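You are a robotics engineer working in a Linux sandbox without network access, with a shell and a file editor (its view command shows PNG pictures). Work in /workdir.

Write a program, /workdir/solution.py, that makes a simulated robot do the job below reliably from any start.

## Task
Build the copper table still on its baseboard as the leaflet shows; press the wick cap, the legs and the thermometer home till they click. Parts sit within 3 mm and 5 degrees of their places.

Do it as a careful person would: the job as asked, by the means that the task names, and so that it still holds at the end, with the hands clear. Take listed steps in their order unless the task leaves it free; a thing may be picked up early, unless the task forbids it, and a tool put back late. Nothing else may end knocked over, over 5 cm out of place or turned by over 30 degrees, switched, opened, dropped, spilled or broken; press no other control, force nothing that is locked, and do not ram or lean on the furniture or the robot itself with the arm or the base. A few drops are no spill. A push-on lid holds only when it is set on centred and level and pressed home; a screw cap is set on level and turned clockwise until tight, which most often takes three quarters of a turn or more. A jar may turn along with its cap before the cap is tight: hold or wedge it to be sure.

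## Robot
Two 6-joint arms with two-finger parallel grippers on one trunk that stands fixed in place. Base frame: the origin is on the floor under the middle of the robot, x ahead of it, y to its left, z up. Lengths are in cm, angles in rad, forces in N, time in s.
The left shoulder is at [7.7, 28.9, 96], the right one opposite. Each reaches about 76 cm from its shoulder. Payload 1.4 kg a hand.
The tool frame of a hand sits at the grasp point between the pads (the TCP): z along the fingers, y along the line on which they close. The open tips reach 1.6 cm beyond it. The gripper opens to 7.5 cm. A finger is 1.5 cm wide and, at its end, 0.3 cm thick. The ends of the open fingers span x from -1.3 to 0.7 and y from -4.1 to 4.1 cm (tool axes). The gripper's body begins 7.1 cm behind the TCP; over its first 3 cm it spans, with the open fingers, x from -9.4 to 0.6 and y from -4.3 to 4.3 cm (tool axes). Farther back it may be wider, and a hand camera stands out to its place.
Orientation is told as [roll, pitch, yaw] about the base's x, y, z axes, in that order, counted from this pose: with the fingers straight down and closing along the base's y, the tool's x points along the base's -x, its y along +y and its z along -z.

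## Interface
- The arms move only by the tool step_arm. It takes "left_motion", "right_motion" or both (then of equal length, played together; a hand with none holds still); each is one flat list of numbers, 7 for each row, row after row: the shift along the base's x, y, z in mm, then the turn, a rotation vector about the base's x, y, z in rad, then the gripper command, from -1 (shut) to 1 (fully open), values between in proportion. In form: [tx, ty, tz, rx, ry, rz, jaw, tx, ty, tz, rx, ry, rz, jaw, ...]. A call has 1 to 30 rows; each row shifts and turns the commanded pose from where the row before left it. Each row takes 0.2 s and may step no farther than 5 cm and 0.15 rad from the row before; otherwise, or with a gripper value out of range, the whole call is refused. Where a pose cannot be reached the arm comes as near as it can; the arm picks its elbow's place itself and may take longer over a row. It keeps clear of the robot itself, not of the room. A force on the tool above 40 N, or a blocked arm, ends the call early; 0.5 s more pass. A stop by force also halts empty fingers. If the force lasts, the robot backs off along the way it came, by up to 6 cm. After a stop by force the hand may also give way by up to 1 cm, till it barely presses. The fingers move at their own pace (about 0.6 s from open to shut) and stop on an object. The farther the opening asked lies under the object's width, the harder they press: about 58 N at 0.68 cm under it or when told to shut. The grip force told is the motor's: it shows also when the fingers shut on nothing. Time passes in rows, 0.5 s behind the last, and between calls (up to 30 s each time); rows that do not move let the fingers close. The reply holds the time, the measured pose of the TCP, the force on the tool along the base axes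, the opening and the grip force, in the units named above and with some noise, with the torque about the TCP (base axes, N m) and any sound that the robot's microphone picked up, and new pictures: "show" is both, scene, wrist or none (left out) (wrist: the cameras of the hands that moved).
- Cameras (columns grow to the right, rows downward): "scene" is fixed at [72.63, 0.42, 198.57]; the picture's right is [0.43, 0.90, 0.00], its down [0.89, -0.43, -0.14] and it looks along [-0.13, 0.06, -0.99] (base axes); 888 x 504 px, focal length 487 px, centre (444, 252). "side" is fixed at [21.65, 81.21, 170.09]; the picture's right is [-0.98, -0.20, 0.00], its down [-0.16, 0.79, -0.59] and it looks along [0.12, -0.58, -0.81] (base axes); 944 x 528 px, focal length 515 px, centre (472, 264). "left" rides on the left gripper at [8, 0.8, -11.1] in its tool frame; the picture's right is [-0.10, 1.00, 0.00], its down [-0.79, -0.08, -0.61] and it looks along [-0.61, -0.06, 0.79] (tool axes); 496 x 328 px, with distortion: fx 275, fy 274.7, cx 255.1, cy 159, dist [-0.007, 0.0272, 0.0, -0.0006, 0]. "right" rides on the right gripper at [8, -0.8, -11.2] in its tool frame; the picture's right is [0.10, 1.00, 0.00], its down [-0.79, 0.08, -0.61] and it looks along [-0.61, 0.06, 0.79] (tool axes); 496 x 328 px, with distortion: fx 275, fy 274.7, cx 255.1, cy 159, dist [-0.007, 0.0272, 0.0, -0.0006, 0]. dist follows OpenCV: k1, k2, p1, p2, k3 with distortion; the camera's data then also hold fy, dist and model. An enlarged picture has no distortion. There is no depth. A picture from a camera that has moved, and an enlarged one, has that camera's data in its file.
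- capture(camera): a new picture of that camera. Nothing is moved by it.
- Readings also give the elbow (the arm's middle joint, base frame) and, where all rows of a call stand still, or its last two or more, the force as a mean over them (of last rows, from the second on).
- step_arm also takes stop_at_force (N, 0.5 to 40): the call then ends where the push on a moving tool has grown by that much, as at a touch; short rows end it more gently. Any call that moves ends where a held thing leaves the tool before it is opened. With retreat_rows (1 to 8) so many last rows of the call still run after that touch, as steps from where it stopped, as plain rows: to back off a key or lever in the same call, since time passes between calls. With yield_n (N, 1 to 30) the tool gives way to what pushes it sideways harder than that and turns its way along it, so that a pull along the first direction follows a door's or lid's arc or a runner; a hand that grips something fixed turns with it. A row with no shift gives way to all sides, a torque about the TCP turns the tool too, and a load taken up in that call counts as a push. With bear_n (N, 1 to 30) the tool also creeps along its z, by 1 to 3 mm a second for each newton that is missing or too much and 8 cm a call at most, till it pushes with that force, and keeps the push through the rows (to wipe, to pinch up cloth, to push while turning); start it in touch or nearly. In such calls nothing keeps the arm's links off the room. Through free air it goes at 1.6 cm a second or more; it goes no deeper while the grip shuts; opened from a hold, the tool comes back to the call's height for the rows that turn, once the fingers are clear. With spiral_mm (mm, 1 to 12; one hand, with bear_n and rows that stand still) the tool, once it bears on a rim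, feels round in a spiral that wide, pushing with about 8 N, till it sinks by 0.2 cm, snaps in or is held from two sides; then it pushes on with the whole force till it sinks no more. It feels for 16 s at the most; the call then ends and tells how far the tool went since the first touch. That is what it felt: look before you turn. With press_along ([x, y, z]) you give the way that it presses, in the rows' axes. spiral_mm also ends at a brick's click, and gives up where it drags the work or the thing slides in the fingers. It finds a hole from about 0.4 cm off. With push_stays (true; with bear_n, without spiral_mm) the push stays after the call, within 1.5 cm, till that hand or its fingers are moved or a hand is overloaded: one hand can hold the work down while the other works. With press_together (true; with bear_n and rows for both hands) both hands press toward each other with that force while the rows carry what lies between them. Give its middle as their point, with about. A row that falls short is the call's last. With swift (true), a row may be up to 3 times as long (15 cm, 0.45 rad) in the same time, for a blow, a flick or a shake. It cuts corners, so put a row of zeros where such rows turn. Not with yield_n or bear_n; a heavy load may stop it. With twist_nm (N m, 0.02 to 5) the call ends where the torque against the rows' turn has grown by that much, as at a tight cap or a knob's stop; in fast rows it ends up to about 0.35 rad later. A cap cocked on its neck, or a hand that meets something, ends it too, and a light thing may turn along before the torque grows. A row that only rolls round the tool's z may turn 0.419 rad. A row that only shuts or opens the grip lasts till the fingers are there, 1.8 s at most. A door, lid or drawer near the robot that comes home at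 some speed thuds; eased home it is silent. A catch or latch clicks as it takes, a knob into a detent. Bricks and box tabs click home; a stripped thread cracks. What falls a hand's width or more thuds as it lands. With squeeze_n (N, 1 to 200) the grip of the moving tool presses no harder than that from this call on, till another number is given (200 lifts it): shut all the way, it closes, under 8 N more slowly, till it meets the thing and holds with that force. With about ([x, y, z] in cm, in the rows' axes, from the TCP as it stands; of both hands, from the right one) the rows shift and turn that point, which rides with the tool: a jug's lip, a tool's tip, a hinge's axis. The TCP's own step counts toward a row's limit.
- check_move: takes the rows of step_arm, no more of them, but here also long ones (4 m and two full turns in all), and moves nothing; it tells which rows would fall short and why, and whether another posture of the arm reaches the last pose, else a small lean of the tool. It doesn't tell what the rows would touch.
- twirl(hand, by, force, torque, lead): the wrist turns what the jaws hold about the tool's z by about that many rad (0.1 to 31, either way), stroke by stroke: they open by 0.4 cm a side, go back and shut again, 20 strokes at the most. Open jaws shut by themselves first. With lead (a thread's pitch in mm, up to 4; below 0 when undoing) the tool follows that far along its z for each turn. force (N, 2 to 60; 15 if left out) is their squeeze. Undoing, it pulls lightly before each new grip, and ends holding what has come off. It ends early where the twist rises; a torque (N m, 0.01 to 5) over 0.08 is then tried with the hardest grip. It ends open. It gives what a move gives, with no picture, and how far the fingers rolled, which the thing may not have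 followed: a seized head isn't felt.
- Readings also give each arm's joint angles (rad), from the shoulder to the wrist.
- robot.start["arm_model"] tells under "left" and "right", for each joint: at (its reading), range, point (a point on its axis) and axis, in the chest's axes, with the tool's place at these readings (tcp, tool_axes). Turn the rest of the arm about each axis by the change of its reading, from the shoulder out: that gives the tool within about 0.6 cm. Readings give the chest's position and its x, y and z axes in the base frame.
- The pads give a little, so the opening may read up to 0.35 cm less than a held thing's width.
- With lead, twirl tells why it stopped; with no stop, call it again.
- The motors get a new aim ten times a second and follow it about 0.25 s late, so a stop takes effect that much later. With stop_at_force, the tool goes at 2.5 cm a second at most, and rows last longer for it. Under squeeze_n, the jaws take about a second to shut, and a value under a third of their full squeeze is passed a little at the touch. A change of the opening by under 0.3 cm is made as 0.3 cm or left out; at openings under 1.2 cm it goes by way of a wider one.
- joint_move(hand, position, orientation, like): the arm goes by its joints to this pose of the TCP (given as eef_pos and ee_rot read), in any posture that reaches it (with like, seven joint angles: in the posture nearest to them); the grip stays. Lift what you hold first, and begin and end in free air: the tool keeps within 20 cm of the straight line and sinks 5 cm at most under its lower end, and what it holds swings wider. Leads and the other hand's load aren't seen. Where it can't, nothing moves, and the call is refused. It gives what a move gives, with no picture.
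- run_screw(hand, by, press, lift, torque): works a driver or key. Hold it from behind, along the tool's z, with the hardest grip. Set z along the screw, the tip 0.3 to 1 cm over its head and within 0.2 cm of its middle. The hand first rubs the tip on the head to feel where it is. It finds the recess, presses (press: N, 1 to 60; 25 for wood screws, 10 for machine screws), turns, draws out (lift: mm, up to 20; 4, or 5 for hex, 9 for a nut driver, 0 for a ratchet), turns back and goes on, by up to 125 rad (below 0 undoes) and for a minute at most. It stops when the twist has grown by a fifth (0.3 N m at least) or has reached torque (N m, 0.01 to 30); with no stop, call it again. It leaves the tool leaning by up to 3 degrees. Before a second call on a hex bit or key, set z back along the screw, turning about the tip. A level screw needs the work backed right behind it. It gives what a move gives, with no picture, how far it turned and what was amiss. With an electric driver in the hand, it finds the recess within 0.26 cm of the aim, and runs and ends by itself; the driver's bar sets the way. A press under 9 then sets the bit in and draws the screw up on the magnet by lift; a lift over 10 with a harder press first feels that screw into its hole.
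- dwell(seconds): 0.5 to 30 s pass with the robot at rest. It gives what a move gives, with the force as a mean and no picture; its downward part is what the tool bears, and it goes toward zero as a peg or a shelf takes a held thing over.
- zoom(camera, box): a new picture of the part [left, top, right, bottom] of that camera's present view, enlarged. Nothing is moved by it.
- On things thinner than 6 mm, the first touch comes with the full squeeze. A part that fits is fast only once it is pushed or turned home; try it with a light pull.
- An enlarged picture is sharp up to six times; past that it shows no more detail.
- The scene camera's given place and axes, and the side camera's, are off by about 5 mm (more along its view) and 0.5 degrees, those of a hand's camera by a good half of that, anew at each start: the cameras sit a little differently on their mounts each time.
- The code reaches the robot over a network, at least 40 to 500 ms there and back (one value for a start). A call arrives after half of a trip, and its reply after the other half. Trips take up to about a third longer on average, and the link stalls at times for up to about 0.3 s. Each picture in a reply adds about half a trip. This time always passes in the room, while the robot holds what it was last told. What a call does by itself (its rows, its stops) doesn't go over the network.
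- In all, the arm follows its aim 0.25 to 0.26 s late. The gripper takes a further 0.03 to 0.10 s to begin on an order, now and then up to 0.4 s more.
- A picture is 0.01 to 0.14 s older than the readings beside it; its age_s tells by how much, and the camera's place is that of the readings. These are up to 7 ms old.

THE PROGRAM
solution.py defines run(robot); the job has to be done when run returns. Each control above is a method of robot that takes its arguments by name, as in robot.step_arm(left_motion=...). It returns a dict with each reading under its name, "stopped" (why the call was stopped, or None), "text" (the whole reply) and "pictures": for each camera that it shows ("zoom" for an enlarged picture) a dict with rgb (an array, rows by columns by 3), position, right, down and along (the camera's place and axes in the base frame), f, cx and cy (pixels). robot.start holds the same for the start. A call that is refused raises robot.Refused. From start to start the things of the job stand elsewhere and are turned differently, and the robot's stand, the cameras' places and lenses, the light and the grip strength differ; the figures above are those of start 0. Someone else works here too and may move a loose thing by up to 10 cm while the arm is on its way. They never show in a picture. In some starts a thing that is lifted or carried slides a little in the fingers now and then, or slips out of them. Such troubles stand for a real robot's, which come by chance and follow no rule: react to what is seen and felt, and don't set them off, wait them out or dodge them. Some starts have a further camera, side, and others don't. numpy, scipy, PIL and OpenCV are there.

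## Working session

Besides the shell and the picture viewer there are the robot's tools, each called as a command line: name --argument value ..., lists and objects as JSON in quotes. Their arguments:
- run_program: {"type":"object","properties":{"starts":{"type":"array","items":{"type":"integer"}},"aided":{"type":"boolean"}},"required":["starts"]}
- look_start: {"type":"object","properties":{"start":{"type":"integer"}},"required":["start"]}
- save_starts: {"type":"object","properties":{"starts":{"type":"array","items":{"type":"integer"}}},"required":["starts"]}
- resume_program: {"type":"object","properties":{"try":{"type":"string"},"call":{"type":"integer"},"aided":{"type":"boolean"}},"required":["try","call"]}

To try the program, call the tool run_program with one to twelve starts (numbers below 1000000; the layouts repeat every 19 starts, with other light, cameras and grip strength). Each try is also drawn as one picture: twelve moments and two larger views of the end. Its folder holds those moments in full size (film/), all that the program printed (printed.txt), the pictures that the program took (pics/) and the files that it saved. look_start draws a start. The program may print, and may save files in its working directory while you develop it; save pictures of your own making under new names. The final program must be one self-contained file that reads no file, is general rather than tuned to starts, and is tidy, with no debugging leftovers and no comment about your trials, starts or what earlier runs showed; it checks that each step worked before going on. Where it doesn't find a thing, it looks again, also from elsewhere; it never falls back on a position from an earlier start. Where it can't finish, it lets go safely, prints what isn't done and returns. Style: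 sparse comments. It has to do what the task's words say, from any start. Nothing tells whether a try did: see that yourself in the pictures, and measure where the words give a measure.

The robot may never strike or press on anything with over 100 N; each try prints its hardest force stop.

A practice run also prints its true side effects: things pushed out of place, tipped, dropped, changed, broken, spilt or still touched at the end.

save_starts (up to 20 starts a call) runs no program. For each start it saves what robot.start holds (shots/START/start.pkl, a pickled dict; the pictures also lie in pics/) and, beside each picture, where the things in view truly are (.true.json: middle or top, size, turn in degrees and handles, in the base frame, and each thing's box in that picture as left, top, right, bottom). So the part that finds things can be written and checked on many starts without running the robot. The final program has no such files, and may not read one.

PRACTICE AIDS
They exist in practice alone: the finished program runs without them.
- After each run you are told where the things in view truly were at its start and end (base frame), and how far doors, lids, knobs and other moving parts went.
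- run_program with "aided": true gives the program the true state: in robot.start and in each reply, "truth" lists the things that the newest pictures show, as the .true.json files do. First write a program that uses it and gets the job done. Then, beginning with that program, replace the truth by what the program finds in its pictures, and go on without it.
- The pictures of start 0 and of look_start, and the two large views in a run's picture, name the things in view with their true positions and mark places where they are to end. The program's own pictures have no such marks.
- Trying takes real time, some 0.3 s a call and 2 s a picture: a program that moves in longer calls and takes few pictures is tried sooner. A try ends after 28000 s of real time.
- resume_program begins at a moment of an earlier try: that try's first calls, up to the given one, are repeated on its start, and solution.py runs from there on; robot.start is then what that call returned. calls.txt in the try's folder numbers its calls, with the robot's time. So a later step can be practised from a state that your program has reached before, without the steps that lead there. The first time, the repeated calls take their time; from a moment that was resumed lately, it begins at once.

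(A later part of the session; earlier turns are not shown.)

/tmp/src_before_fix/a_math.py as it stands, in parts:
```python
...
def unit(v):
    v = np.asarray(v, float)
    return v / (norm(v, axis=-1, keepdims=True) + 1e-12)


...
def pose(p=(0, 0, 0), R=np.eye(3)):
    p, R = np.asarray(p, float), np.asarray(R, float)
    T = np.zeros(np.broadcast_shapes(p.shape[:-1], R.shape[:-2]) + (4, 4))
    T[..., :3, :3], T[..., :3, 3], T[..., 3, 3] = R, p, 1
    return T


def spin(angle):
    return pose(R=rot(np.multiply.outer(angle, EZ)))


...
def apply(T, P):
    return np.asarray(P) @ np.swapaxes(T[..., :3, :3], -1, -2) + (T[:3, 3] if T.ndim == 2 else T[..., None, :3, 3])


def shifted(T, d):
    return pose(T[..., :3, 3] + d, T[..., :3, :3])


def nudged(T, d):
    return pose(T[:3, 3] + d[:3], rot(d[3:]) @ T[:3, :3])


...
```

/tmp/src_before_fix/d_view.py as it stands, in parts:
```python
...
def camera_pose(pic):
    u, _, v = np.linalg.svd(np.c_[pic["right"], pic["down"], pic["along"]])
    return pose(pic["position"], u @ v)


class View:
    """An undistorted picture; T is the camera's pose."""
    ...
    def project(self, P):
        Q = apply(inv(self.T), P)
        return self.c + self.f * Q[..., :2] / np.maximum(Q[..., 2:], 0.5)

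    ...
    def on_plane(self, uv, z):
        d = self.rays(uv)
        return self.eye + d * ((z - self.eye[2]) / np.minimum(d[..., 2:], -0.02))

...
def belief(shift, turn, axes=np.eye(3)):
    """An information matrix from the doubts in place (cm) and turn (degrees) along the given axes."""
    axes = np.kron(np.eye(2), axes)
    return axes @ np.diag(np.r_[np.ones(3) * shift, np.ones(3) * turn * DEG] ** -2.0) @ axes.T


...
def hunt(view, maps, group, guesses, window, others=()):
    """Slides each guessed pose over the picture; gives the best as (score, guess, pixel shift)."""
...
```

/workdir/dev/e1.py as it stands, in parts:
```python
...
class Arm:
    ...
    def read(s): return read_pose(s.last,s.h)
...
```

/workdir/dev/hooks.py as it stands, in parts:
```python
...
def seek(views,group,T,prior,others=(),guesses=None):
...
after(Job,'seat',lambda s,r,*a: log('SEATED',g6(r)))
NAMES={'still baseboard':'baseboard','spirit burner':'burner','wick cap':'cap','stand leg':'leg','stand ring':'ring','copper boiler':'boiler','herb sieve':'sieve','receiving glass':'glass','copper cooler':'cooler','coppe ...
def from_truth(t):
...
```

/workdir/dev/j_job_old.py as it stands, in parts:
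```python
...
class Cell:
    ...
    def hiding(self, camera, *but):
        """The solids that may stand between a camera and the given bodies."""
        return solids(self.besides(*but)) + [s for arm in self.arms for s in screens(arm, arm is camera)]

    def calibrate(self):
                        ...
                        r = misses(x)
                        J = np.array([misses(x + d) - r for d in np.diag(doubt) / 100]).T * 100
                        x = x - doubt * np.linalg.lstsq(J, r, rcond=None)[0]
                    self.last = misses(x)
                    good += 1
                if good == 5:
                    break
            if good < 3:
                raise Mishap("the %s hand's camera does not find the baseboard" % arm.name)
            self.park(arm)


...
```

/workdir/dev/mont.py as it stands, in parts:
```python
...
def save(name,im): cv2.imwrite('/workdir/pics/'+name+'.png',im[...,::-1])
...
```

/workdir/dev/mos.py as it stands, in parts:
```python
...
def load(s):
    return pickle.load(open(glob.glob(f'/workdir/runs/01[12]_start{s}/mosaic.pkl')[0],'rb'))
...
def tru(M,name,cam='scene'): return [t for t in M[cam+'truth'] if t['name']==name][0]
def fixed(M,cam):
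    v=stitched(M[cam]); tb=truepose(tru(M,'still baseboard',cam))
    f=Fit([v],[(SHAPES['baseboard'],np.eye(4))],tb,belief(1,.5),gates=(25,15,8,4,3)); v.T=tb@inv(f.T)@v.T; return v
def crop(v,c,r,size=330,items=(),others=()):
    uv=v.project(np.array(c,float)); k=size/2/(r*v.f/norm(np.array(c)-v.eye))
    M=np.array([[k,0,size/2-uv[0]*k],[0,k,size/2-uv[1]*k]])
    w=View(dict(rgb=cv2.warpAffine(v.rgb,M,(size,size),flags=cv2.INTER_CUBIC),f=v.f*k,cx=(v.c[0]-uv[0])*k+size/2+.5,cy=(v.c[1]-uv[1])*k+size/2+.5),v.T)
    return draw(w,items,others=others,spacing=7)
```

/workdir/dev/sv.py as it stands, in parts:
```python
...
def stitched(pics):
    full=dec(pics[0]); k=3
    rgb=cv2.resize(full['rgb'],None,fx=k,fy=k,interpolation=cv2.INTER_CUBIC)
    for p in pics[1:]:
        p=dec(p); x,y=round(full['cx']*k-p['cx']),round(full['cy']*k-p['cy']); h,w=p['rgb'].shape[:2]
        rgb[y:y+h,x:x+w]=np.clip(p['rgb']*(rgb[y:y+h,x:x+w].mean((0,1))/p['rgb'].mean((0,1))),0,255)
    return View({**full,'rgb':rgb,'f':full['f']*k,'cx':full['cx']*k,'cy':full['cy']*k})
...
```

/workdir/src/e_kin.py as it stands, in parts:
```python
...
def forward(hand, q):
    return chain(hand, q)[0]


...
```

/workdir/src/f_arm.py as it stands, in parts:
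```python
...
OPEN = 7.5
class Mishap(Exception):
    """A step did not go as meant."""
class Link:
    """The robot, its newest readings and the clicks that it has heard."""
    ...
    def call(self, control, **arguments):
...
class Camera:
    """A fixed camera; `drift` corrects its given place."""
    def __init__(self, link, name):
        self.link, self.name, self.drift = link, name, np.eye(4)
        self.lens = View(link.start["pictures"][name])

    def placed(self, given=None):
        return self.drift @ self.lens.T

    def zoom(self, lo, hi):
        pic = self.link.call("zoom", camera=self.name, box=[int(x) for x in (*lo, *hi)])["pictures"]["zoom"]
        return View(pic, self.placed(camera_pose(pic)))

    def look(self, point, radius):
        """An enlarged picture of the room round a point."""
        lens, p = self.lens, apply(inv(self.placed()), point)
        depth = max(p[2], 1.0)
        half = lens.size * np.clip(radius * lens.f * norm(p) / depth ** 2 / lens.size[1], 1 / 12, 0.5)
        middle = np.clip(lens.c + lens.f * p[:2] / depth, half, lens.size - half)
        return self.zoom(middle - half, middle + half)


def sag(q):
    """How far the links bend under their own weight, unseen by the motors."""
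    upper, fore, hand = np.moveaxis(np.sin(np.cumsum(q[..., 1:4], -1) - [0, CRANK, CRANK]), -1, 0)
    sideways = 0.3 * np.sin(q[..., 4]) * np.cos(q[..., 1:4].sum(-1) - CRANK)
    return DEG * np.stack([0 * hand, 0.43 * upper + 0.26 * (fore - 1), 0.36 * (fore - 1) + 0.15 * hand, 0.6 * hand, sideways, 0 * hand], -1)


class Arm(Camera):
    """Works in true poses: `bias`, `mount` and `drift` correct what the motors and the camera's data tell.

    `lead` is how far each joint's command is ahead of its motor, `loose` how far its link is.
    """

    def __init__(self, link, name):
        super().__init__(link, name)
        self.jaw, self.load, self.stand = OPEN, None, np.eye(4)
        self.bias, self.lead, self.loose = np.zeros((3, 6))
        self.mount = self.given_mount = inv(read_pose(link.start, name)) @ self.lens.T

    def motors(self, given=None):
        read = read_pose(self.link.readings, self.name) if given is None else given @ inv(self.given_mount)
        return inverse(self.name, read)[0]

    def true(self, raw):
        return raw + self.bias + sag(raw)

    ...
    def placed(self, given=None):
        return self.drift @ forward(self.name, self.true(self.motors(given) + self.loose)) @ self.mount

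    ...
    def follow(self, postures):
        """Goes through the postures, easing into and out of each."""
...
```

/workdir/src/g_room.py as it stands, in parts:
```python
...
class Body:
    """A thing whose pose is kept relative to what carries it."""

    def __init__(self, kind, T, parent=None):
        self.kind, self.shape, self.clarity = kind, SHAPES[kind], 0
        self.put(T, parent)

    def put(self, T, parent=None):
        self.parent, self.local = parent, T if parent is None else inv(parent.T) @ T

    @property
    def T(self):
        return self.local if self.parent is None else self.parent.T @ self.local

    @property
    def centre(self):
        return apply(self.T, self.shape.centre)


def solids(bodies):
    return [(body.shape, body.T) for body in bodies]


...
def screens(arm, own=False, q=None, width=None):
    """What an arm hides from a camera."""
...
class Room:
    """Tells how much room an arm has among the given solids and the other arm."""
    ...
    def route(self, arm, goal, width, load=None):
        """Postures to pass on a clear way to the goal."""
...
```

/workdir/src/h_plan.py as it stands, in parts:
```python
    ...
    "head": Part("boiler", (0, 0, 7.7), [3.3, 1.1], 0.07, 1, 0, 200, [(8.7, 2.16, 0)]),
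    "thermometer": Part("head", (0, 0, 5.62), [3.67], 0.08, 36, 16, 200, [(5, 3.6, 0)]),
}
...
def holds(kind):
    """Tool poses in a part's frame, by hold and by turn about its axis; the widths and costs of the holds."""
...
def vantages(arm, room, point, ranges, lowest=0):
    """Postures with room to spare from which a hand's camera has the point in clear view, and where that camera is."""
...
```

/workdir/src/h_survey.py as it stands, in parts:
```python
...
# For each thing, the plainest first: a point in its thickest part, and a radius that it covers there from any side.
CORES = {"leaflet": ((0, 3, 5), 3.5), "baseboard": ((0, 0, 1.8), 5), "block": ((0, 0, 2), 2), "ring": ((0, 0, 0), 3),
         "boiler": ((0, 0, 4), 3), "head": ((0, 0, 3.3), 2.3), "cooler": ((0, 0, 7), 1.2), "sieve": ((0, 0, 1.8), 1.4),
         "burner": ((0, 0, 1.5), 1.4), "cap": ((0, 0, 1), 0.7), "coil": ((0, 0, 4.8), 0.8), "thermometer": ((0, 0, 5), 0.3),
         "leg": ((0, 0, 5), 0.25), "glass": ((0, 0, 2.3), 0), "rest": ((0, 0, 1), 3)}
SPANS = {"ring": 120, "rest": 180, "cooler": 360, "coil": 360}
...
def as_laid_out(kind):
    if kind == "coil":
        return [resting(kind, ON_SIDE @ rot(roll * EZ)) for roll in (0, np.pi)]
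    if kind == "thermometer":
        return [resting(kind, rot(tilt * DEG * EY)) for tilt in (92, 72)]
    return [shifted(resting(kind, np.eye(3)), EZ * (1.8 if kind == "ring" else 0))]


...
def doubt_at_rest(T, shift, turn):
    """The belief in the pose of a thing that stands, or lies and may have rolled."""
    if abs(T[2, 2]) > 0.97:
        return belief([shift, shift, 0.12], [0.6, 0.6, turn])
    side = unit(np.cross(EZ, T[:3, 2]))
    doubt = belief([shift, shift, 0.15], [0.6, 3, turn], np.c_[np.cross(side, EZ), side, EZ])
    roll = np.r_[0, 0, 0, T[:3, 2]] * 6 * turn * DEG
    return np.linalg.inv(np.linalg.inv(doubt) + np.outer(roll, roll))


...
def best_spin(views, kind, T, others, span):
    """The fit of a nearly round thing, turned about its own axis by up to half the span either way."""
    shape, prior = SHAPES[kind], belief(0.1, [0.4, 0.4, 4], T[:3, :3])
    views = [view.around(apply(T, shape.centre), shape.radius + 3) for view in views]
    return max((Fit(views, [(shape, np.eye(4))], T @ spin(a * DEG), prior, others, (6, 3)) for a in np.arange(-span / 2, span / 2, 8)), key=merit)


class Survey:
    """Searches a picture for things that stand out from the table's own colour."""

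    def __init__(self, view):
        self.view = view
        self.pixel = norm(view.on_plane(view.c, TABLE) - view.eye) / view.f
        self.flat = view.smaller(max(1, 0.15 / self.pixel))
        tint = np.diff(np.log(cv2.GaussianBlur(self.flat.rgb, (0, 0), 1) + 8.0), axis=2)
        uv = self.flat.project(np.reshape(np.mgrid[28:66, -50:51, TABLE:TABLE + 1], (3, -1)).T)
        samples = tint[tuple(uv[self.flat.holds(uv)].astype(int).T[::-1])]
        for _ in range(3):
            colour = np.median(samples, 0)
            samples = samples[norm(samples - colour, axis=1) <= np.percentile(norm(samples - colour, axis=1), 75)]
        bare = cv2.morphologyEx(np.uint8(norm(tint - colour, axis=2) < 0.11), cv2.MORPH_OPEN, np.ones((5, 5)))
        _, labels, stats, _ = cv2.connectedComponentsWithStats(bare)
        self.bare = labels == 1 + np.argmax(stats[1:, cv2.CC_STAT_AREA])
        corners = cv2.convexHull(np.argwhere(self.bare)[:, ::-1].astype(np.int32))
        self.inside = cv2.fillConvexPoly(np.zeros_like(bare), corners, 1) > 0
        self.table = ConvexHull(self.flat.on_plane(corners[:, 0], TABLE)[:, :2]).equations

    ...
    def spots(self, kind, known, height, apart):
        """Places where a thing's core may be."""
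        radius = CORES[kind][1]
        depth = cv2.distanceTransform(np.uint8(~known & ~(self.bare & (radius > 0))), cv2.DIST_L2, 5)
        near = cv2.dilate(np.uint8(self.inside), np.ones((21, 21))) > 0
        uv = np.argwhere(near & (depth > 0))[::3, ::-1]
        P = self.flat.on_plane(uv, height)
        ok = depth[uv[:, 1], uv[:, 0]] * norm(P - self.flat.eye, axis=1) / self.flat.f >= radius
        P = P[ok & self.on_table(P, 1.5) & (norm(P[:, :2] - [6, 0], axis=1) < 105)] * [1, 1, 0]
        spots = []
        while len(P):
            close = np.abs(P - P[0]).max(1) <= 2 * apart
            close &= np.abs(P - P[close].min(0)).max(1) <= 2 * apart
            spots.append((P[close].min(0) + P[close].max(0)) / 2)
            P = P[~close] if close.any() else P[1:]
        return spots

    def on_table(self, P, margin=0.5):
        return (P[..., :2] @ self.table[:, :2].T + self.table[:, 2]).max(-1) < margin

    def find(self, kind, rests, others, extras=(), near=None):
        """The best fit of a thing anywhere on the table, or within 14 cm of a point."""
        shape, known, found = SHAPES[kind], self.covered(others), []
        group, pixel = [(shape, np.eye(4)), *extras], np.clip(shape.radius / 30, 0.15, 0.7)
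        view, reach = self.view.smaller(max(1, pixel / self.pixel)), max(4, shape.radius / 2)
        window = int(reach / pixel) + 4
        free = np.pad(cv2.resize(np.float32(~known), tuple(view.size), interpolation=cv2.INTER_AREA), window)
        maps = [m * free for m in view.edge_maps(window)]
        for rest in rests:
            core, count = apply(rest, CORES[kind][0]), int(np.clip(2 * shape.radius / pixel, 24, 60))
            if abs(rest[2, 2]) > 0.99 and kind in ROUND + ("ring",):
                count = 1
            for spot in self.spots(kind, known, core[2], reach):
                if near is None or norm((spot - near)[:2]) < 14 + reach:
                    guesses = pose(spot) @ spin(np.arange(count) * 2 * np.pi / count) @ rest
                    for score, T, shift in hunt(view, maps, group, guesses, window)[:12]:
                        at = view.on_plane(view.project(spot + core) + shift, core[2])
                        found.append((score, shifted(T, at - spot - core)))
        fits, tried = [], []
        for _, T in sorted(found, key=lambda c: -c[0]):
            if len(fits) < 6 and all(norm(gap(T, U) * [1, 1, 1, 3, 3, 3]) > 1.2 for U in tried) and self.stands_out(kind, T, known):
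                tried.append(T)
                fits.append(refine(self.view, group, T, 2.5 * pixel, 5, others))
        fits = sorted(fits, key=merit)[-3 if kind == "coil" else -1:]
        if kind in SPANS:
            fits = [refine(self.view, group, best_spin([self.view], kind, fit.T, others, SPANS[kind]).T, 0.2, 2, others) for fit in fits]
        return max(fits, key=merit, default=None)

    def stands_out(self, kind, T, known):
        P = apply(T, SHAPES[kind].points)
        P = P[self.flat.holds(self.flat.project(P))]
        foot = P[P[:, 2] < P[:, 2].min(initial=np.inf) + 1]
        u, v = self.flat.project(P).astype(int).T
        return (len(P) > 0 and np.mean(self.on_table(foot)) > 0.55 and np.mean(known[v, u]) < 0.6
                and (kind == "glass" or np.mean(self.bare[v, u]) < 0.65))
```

View /workdir/pics/m.png

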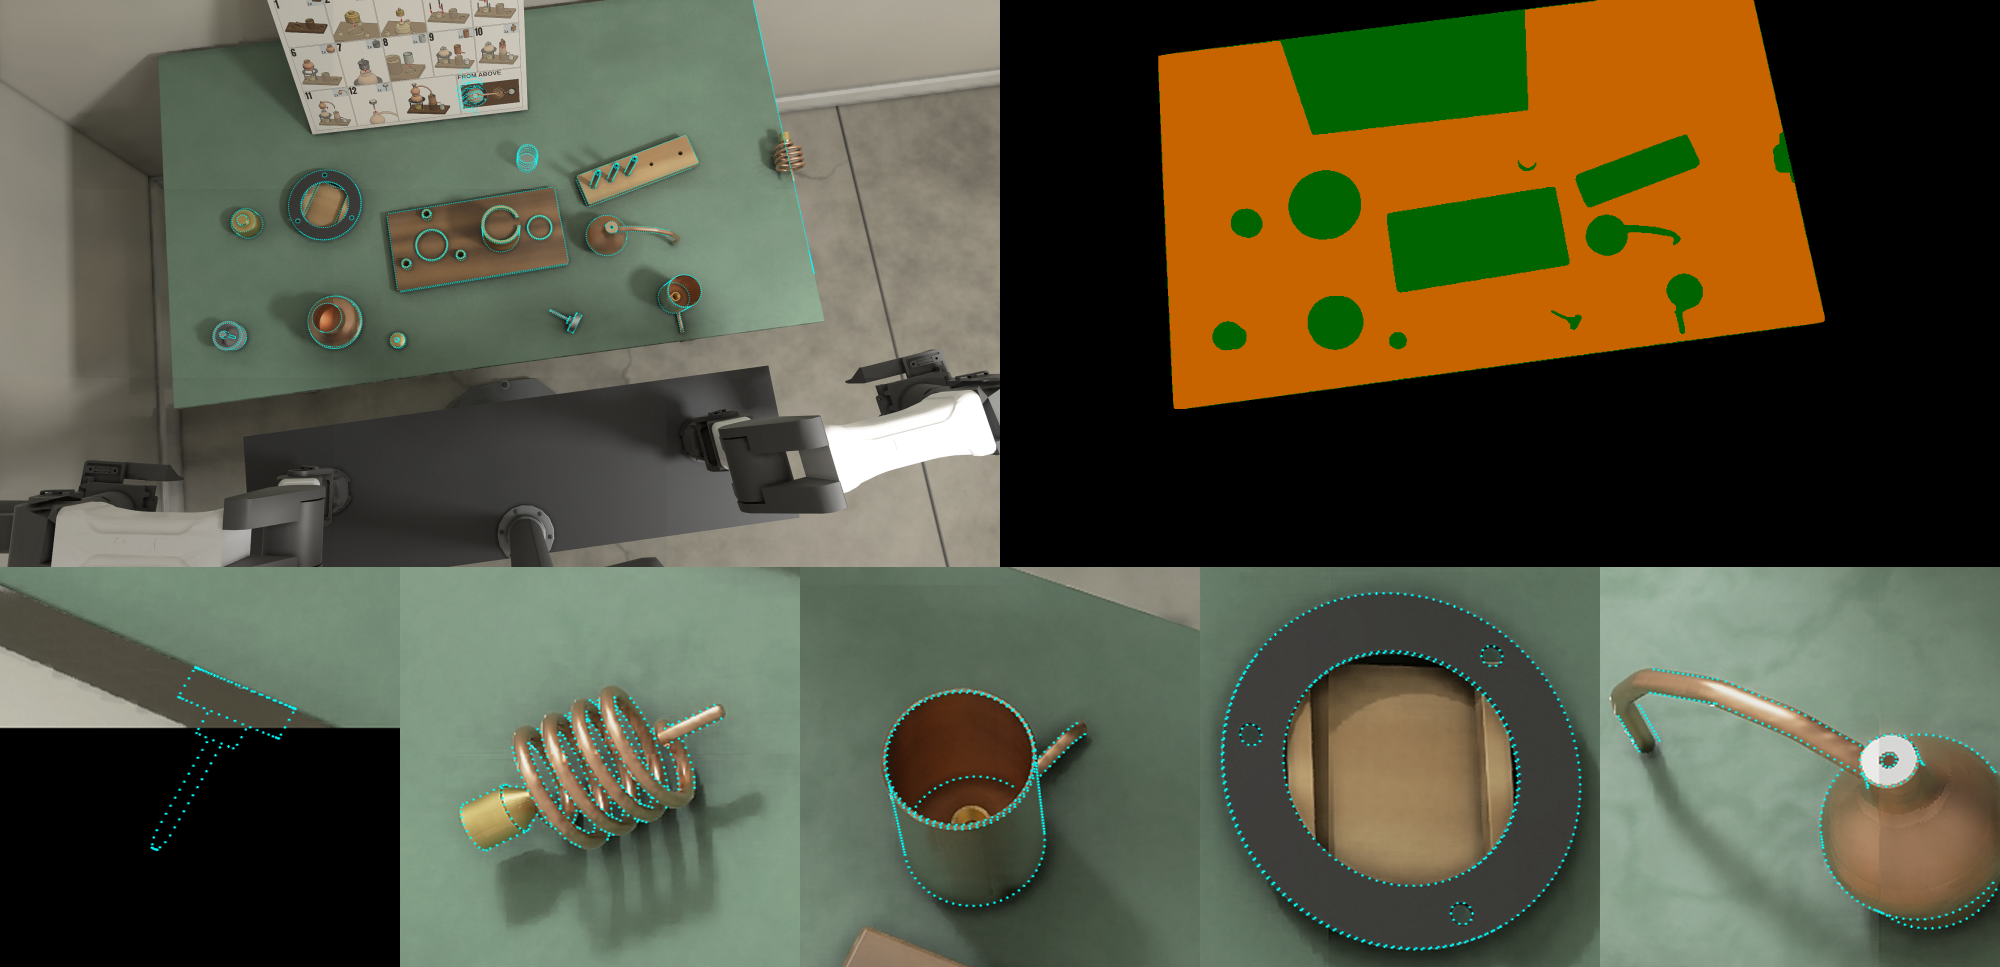

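```bash
cd /workdir; python3 - <<'E'
p='src/h_survey.py'; s=open(p).read()
a=s.index('    def stands_out')
s=s[:a]+'''    def stands_out(self, kind, T, known):
        """Whether a thing at this pose is on the table, and covers something that is not yet accounted for."""
        P = apply(T, SHAPES[kind].points)
        foot, uv = P[P[:, 2] < P[:, 2].min() + 1], self.flat.project(P)
        u, v = uv[self.flat.holds(uv)].astype(int).T
        odd = np.sum(self.inside[v, u] & ~self.bare[v, u] & ~known[v, u]) / len(P)
        if len(u) < 0.95 * len(P):
            return odd > (0.1 if kind == "leaflet" else 0.4)
        return np.mean(self.on_table(foot, 1)) > 0.5 and np.mean(known[v, u]) < 0.6 and (kind == "glass" or np.mean(self.bare[v, u]) < 0.65)
'''
open(p,'w').write(s)
E
cat > dev/t.py <<'E'
__name__='x'; exec(open('/workdir/dev/sv.py').read())
M=load(23); v=stitched(M['scene']); S=Survey(v); found=pickle.load(open('dev/sv_scene23.pkl','rb'))
others=[(SHAPES[k],T) for k,T in found if k not in('thermometer','glass')]
_r=refine
def refine(*a):
    f=_r(*a); print(apply(f.T,(0,0,5)),f.T[:3,2],'%.2f %d'%(f.score,f.count)); return f
f=S.find('thermometer',as_laid_out('thermometer'),others); print(tru(M,'dial thermometer'))
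save('m',crop(v,apply(f.T,(0,0,3)),6,400,[(SHAPES['thermometer'],f.T)]))
E
python3 dev/t.py
```

```text
[ 94.61 -48.41  75.99] [0.99 0.12 0.04] 0.32 113
[ 59.88 -21.32  75.8 ] [0.77 0.56 0.31] 0.26 92
[ 94.   -52.64  75.69] [-1.   -0.05 -0.09] 0.34 97
[ 94.81 -50.13  75.99] [0.99 0.11 0.05] 0.45 110
[22.86 58.33 75.77] [-0.9  -0.33  0.29] 0.14 80
[23.89 10.09 75.84] [-0.04  1.   -0.03] 0.26 116
{'name': 'dial thermometer', 'centre': [57.1, -22.2, 76.2], 'size': [3.6, 3.6, 5.5], 'yaw': 30.0, 'tilt': 98, 'foot_top_z': [74.0, 78.3]}
```

```bash
cd /workdir; python3 - <<'E'
p='src/h_survey.py'; s=open(p).read()
a=s.index('        if len(u) < 0.95')
s=s[:a]+'''        plain = len(u) == len(P) and kind in ("glass", "cooler") and np.mean(known[v, u]) < 0.6
        return plain and np.mean(self.on_table(foot)) > 0.9 or odd > 0.17
'''
s=s.replace("for tilt in (92, 72)","for tilt in (94, 72)").replace("belief([shift, shift, 0.15], [0.6, 3, turn]","belief([shift, shift, 0.15], [0.6, 4, turn]")
open(p,'w').write(s)
p='src/h_plan.py'; s=open(p).read()
s=s.replace('[(5, 3.6, 0)]),','[(5, 3.6, 0), (2.6, 0.47, 2)]),')
open(p,'w').write(s)
E
python3 dev/t.py; (python3 dev/sv.py scene 19 21 23 25 27 29 31 33 35 37 > /tmp/sv_a.log 2>&1; python3 dev/sv.py side 19 23 29 28 33  > /tmp/sv_c.log 2>&1) & (python3 dev/sv.py scene 28 20 22 24 26 30 32 34 36 > /tmp/sv_b.log 2>&1; python3 dev/sv.py side 20 22 24 26 30 32 > /tmp/sv_d.log 2>&1) & sleep 150; cat /tmp/sv_[ab].log
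```

```text
[ 59.23 -21.34  76.01] [0.69 0.61 0.39] 0.27 85
[ 60.46 -20.31  75.67] [ 0.77  0.63 -0.13] 0.21 108
[ 59.33 -21.74  75.72] [ 0.85  0.51 -0.11] 0.54 96
[ 58.72 -21.59  75.84] [-0.77 -0.55  0.32] 0.29 109
[ 59.18 -22.07  75.78] [0.82 0.49 0.3 ] 0.29 80
[ 24.13 -22.76  75.78] [0.05 0.95 0.31] 0.09 86
{'name': 'dial thermometer', 'centre': [57.1, -22.2, 76.2], 'size': [3.6, 3.6, 5.5], 'yaw': 30.0, 'tilt': 98, 'foot_top_z': [74.0, 78.3]}
19 97s leaf 0.87 base 0.77 bloc 0.65 (28s) rest 0.51/67 ring 0.74 boil 0.60 head 0.74 cool 0.73 (9s) siev 0.67 burn 0.74 cap 0.63 coil 0.70 (23s) ther 0.44 (11s) glas 0.36 (6s)
28 79s leaf 0.86 base 0.68 (5s) bloc 0.68 (19s) rest 0.45/81 ring 0.62 boil 0.70 head 0.68 cool 0.69 (8s) siev 0.78 burn 0.51 cap 0.75 coil 0.65 (23s) ther 0.55 (9s) glas 0.47
```

```bash
cd /workdir; python3 - <<'E'
p='src/f_arm.py'; s=open(p).read()
s=s.replace('''        return self.zoom(middle - half, middle + half)

''','''        return self.zoom(middle - half, middle + half)

    def whole(self):
        pic = self.link.call("capture", camera=self.name)["pictures"][self.name]
        return View(pic, self.placed(camera_pose(pic)))

    def mosaic(self):
        """The whole view, pieced together from nine enlarged pictures."""
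        whole = self.whole()
        rgb, f, c = cv2.resize(whole.rgb, None, fx=3, fy=3, interpolation=cv2.INTER_CUBIC), 3 * whole.f, 3 * whole.c + 1
        for corner in itertools.product(range(3), repeat=2):
            lo, hi = whole.size * corner // 3, whole.size * np.add(corner, 1) // 3
            tile, patch = self.zoom(lo, hi), rgb[3 * lo[1]:3 * hi[1], 3 * lo[0]:3 * hi[0]]
            M = np.c_[f / tile.f * np.eye(2), c - f / tile.f * tile.c - 3 * lo]
            sharp = cv2.warpAffine(tile.rgb, M, patch.shape[1::-1], flags=cv2.INTER_CUBIC, borderMode=cv2.BORDER_REPLICATE)
            patch[:] = np.clip(sharp * (patch.mean((0, 1)) + 1) / (sharp.mean((0, 1)) + 1), 0, 255)
        return View(dict(rgb=rgb, f=f, cx=c[0] + 0.5, cy=c[1] + 0.5), whole.T)

''')
s=s.replace("self.jaw, self.load, self.stand = OPEN, None, np.eye(4)","self.jaw, self.stand, self.load, self.refuge = OPEN, np.eye(4), None, None")
open(p,'w').write(s)

p='src/g_room.py'; s=open(p).read()
s=s.replace('''    """A thing whose pose is kept relative to what carries it."""

    def __init__(self, kind, T, parent=None):
        self.kind, self.shape, self.clarity = kind, SHAPES[kind], 0
        self.put(T, parent)
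''','''    """A thing whose pose is kept relative to what carries it; `clarity` is how well it showed when last seen."""

    def __init__(self, kind, T=None):
        self.kind, self.shape, self.parent, self.local = kind, SHAPES[kind], None, T
        self.sure, self.clarity, self.clicked = False, 0, False
''')
open(p,'w').write(s)

p='src/h_survey.py'; s=open(p).read()
s=s.replace("for tilt in (94, 72)","for tilt in (90, 99, 72)")
s=s.replace("        self.table = ConvexHull(self.flat.on_plane(corners[:, 0], TABLE)[:, :2]).equations","        self.corners = self.flat.on_plane(corners[:, 0], TABLE)")
s=s.replace('''    def on_table(self, P, margin=0.5):
        return (P[..., :2] @ self.table[:, :2].T + self.table[:, 2]).max(-1) < margin

''','')
s=s.replace("self.on_table(P, 1.5)","within(self.corners, P, 1.5)").replace("self.on_table(foot)","within(self.corners, foot, 0.5)")
s=s.replace('''class Survey:''','''def within(corners, P, margin):
    sides = ConvexHull(corners[:, :2]).equations
    return (P[..., :2] @ sides[:, :2].T + sides[:, 2]).max(-1) < margin


class Survey:''')
s=s.replace("def find(self, kind, rests, others, extras=(), near=None):","def find(self, kind, rests, others, extras=()):")
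s=s.replace('"""The best fit of a thing anywhere on the table, or within 14 cm of a point."""','"""The best fit of a thing anywhere on the table."""')
s=s.replace('''                if near is None or norm((spot - near)[:2]) < 14 + reach:
                    guesses = pose(spot) @ spin(np.arange(count) * 2 * np.pi / count) @ rest
                    for score, T, shift in hunt(view, maps, group, guesses, window)[:12]:
                        at = view.on_plane(view.project(spot + core) + shift, core[2])
                        found.append((score, shifted(T, at - spot - core)))
''','''                guesses = pose(spot) @ spin(np.arange(count) * 2 * np.pi / count) @ rest
                for score, T, shift in hunt(view, maps, group, guesses, window)[:12]:
                    at = view.on_plane(view.project(spot + core) + shift, core[2])
                    found.append((score, shifted(T, at - spot - core)))
''')
s=s.replace('''        return max(fits, key=merit, default=None)''','''        return fits''').replace('"""The best fit of a thing anywhere on the table."""','"""The best fits of a thing anywhere on the table."""')
open(p,'w').write(s)
E
cat > src/i_cell.py <<'E'

# ---------------------------------------------------------------- the two arms at the table

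PARK = {"left": np.array([1.45, -0.25, 1.95, 1.3, 0, 0]), "right": np.array([-1.45, -0.25, 1.95, 1.3, 0, 0])}


class Cell:
    def __init__(self, robot):
        self.link = Link(robot)
        self.arms = [Arm(self.link, name) for name in HANDS]
        self.fixed = [Camera(self.link, name) for name in ("scene", "side") if name in robot.start["pictures"]]
        self.things = [Body(kind) for kind in CORES for _ in range(3 if kind == "leg" else 1)]
        self.board, self.corners, self.calibrated = self.named("baseboard"), None, False

    def other(self, arm):
        return self.arms[arm is self.arms[0]]

    def named(self, kind):
        return next(body for body in self.things if body.kind == kind)

    def besides(self, *bodies):
        return [body for body in self.things if body.local is not None and body not in bodies]

    def built(self, body):
        return body is self.board or isinstance(body.parent, Body) and self.built(body.parent)

    def hiding(self, camera, *but):
        """The solids that may stand between a camera and the given bodies."""
        return solids(b for b in self.besides(*but) if b.sure) + [s for arm in self.arms for s in screens(arm, arm is camera)]

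    def travel(self, arm, q):
        room, part = Room(solids(self.besides(arm.load)), self.other(arm)), arm.load
        way = room.route(arm, q, arm.width, (part.shape, part.local)) if part else room.route(arm, q, arm.jaw)
        arm.refuge = None
        arm.follow(way)
        if np.abs(q - arm.q).max() > 0.03:
            arm.follow([q])
        arm.refuge = arm.T

    def park(self, *arms):
        for arm in arms or sorted(self.arms, key=lambda arm: -arm.T[2, 3]):
            if np.abs(PARK[arm.name] - arm.q).max() > 0.15:
                self.travel(arm, PARK[arm.name])
            arm.drift, arm.refuge = arm.stand, None

    def register(self, camera, focus, radius, *but, doubt=0.2):
        """A picture of the room round a point, with the camera's place corrected by what it sees of the still."""
        view, F, still = camera.look(focus, radius), pose(focus), list(filter(self.built, self.besides(*but)))
        group = sorted([(b.shape, inv(F) @ b.T) for b in still], key=lambda g: norm(apply(g[1], g[0].centre)))
        fit = seek([view], group, F, belief(doubt, 0.3), self.hiding(camera, *still))
        view.tied = fit.score > 0.25 and fit.count > 60
        if view.tied:
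            camera.drift, view.T = F @ inv(fit.T) @ camera.drift, F @ inv(fit.T) @ view.T
        return view

    def lookouts(self):
        """The fixed cameras, then the hands' cameras over one place after another."""
        for camera in self.fixed:
            if self.board.sure:
                self.register(camera, self.board.centre, 20, doubt=1)
            yield camera, Survey(camera.mosaic())
        if self.calibrated or not self.board.sure:
            places = [body.centre for body in self.besides() if not body.sure]
            for point in places + [np.array([x, y, TABLE]) for x in (40, 66) for y in (42, 12, -12, -42)]:
                arm = self.arms[int(point[1] < 0)]
                postures, eyes = vantages(arm, Room(solids(self.besides()), self.other(arm)), point, (28, 38), TABLE + 14)
                if len(postures) and not arm.load:
                    self.travel(arm, postures[np.argmax(unit(eyes - point)[:, 2])])
                    view = arm.whole()
                    yield arm, Survey(view)
                    self.park(arm)

    def find(self, body, camera, survey):
        """Takes the best fit of a thing in a survey as its place, if that is clearer than the last."""
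        kind, known, ring = body.kind, body.local is not None, self.named("ring")
        riders = [b for b in self.things if b.parent is body] if known else [b for b in self.things if (kind, b.kind) == ("block", "leg")]
        extras = [(b.shape, b.local if known else pose([x, 0, 0.6])) for b, x in zip(riders, itertools.cycle(PEGS))]
        others = self.hiding(camera, body, *(filter(self.built, self.things) if body is self.board else riders))
        fits = [refine(survey.view, [(body.shape, np.eye(4)), *extras], body.T, 0.4, 2, others)] if known else []
        if kind == "rest" and ring.sure and ring.parent is None:
            fits.append(best_spin([survey.view], kind, shifted(ring.T, EZ * (TABLE - ring.T[2, 3])), others, SPANS[kind]))
        for rests in as_laid_out(kind), as_fallen(kind) if kind in KIT and known else []:
            if rests and not any(fit.score > 0.4 and fit.count > 40 for fit in fits if kind == "rest" or not known):
                fits += survey.find(kind, rests, others, extras)
        fit = max(fits, key=merit, default=None)
        if fit and fit.score > max(0.2, body.clarity - 0.1):
            if not known or norm(gap(body.T, fit.T) * [1, 1, 1, 5, 5, 5]) > 0.7 or body.parent is None:
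                body.put(fit.T)
            turn = np.sqrt(np.linalg.inv(fit.info + belief(1, 20))[5, 5])
            body.clarity, body.sure = fit.score, fit.score > 0.32 and (kind not in ("ring", "cooler") or turn < 1.3 * DEG)
            for rider, (_, L) in zip([] if known else riders, extras):
                rider.parent, rider.local, rider.sure = body, L, True

    def search(self):
        """Looks for whatever is not surely placed, from one camera after another."""
        wanted = [body for body in self.things if not body.sure]
        for body in wanted:
            body.clarity = 0
        for camera, survey in self.lookouts() if wanted else ():
            if self.corners is None:
                self.corners = survey.corners
            for body in wanted:
                if not body.sure:
                    self.find(body, camera, survey)
            if all(body.sure for body in wanted if body.kind != "rest"):
                break
        for body in wanted:
            body.sure, body.clarity = body.sure or self.calibrated and body.clarity > 0, 0
        self.park()

    def glance(self):
        """Checks with the scene camera that each thing is still where it was."""
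        camera, view = self.fixed[0], None
        for body in sorted((b for b in self.besides() if b.sure and not isinstance(b.parent, Arm)), key=lambda b: b.centre[1]):
            if view is None or view.holds(view.project(apply(body.T, body.shape.points))).mean() < 0.9:
                view = camera.look(body.centre + max(18 - body.shape.radius, 0) * EY, 26)
            fit = refine(view, [(body.shape, np.eye(4))], body.T, 0.3, 1, self.hiding(camera, body))
            moved = norm(apply(fit.T, body.shape.centre) - body.centre) > (0.5 if body is self.board else 1)
            if fit.count > 25:
                body.sure, body.clarity = fit.score > max(0.13, 0.6 * body.clarity) and not moved, fit.score

    def calibrate(self):
        """Looks at the baseboard from several sides and works out the offsets of the arms and of their stand."""
        board, sights, x, middle = self.board, [], np.zeros(30), pose(self.board.T[:3, 3])
        first, drifts, corners = [(b, b.T) for b in self.besides() if not b.parent], [c.drift for c in self.fixed], self.corners
        doubt = np.r_[np.tile(np.r_[np.array([1, 1, 1, 3, 3, 3]) * DEG, np.full(3, 0.3), np.full(3, 0.3 * DEG)], 2),
                      1.5, 1.5, 0.7, 0.5 * DEG, DEG, 2 * DEG]

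        def misses(x):
            level = np.array([0, 0, 1, 1, 1, 0])
            stand, table = (nudged(middle, x[24:] * mask) @ inv(middle) for mask in (level, 1 - level))
            for arm, own in zip(self.arms, x[:24].reshape(2, 12)):
                arm.bias, arm.mount, arm.stand, arm.drift = own[:6], nudged(arm.given_mount, own[6:]), stand, stand
            for body, T in first:
                body.put(table @ T)
            for camera, drift in zip(self.fixed, drifts):
                camera.drift, self.corners = table @ drift, apply(table, corners)
            out = [W @ gap(T @ inv(stand @ forward(arm.name, arm.true(raw)) @ arm.mount) @ board.T @ inv(L), seen)
                   for arm, raw, T, L, seen, W in sights]
            return np.r_[np.ravel([r / (1 + r @ r / 30) ** 0.25 for r in out]), x / doubt]

        misses(x)
        for arm in self.arms:
            postures, eyes = vantages(arm, Room(solids(self.besides()), self.other(arm)), board.centre, (25, 33, 42), TABLE + 16)
            apart, good = 0.02 * eyes[:, 2] - norm(postures[:, 4:], axis=1), 0
            for i in range(min(9, len(postures))):
                q = postures[np.argmax(apart)]
                apart = np.minimum(apart if i else np.inf, norm((postures - q) * [1.5, 1.5, 1.5, 1, 1, 0.6], axis=1))
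                self.travel(arm, q)
                view = arm.zoom((70, 0), (426, 235))
                F, wide = pose(view.eye), 3.5 if good == 0 else 2 if good < 3 else 0.8
                along, L = unit(board.centre - view.eye), inv(F) @ board.T
                guesses = [nudged(F, np.r_[along * a, along * b * DEG] * wide) for a in (-0.5, 0, 0.5) for b in (-1.4, -0.7, 0, 0.7, 1.4)]
                fit = seek([view], [(board.shape, L)], F, belief(0.6 * wide, wide), self.hiding(arm, board), guesses)
                if fit.score > 0.35 and fit.count > 150:
                    spread = np.linalg.inv(fit.info + belief(9, 30)) + np.linalg.inv(belief(0.06, 0.08))
                    sights.append((arm, arm.motors() + arm.loose, view.T, L, fit.T, np.linalg.cholesky(np.linalg.inv(spread)).T))
                    for _ in range(3):
                        r = misses(x)
                        J = np.array([misses(x + d) - r for d in np.diag(doubt) / 100]).T * 100
                        x = x - doubt * np.linalg.lstsq(J, r, rcond=None)[0]
                    misses(x)
                    good += 1
                if good == 6:
                    break
            if good < 3:
                raise Mishap("the %s hand's camera does not find the baseboard" % arm.name)
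            self.park(arm)
        self.glance()
        self.calibrated = board.sure
        return np.mean(misses(x) ** 2)
E
cat /tmp/sv_[abcd].log | cut -c1-210 | sed 's/ ([0-9]*s)//g'
```

```text
19 97s leaf 0.87 base 0.77 bloc 0.65 rest 0.51/67 ring 0.74 boil 0.60 head 0.74 cool 0.73 siev 0.67 burn 0.74 cap 0.63 coil 0.70 ther 0.44 glas 0.36
21 98s leaf 0.84 base 0.74 bloc 0.63 rest 0.50/88 ring 0.66 boil 0.67 head 0.67 cool 0.65 siev 0.68 burn 0.68 cap 0.77 coil 0.71 ther 0.58 glas 0.47
23 78s leaf 0.84 base 0.77 bloc 0.70 rest 0.52/100 ring 0.72 boil 0.54 head 0.65 cool 0.68 siev 0.66 burn 0.67 cap 0.75 coil 0.55 ther 0.54 glas 0.51
28 79s leaf 0.86 base 0.68 bloc 0.68 rest 0.45/81 ring 0.62 boil 0.70 head 0.68 cool 0.69 siev 0.78 burn 0.51 cap 0.75 coil 0.65 ther 0.55 glas 0.47
20 96s leaf 0.59 base 0.66 bloc 0.58 rest 0.49/73 ring 0.57 boil 0.60 head 0.60 cool 0.67 siev 0.67 burn 0.61 cap 0.71 coil 0.51 ther 0.43 glas 0.38
22 88s leaf 0.84 base 0.72 bloc 0.68 rest 0.59/77 ring 0.70 boil 0.61 head 0.66 cool 0.68 siev 0.76 burn 0.71 cap 0.73 coil 0.59 ther 0.39 glas 0.44
```

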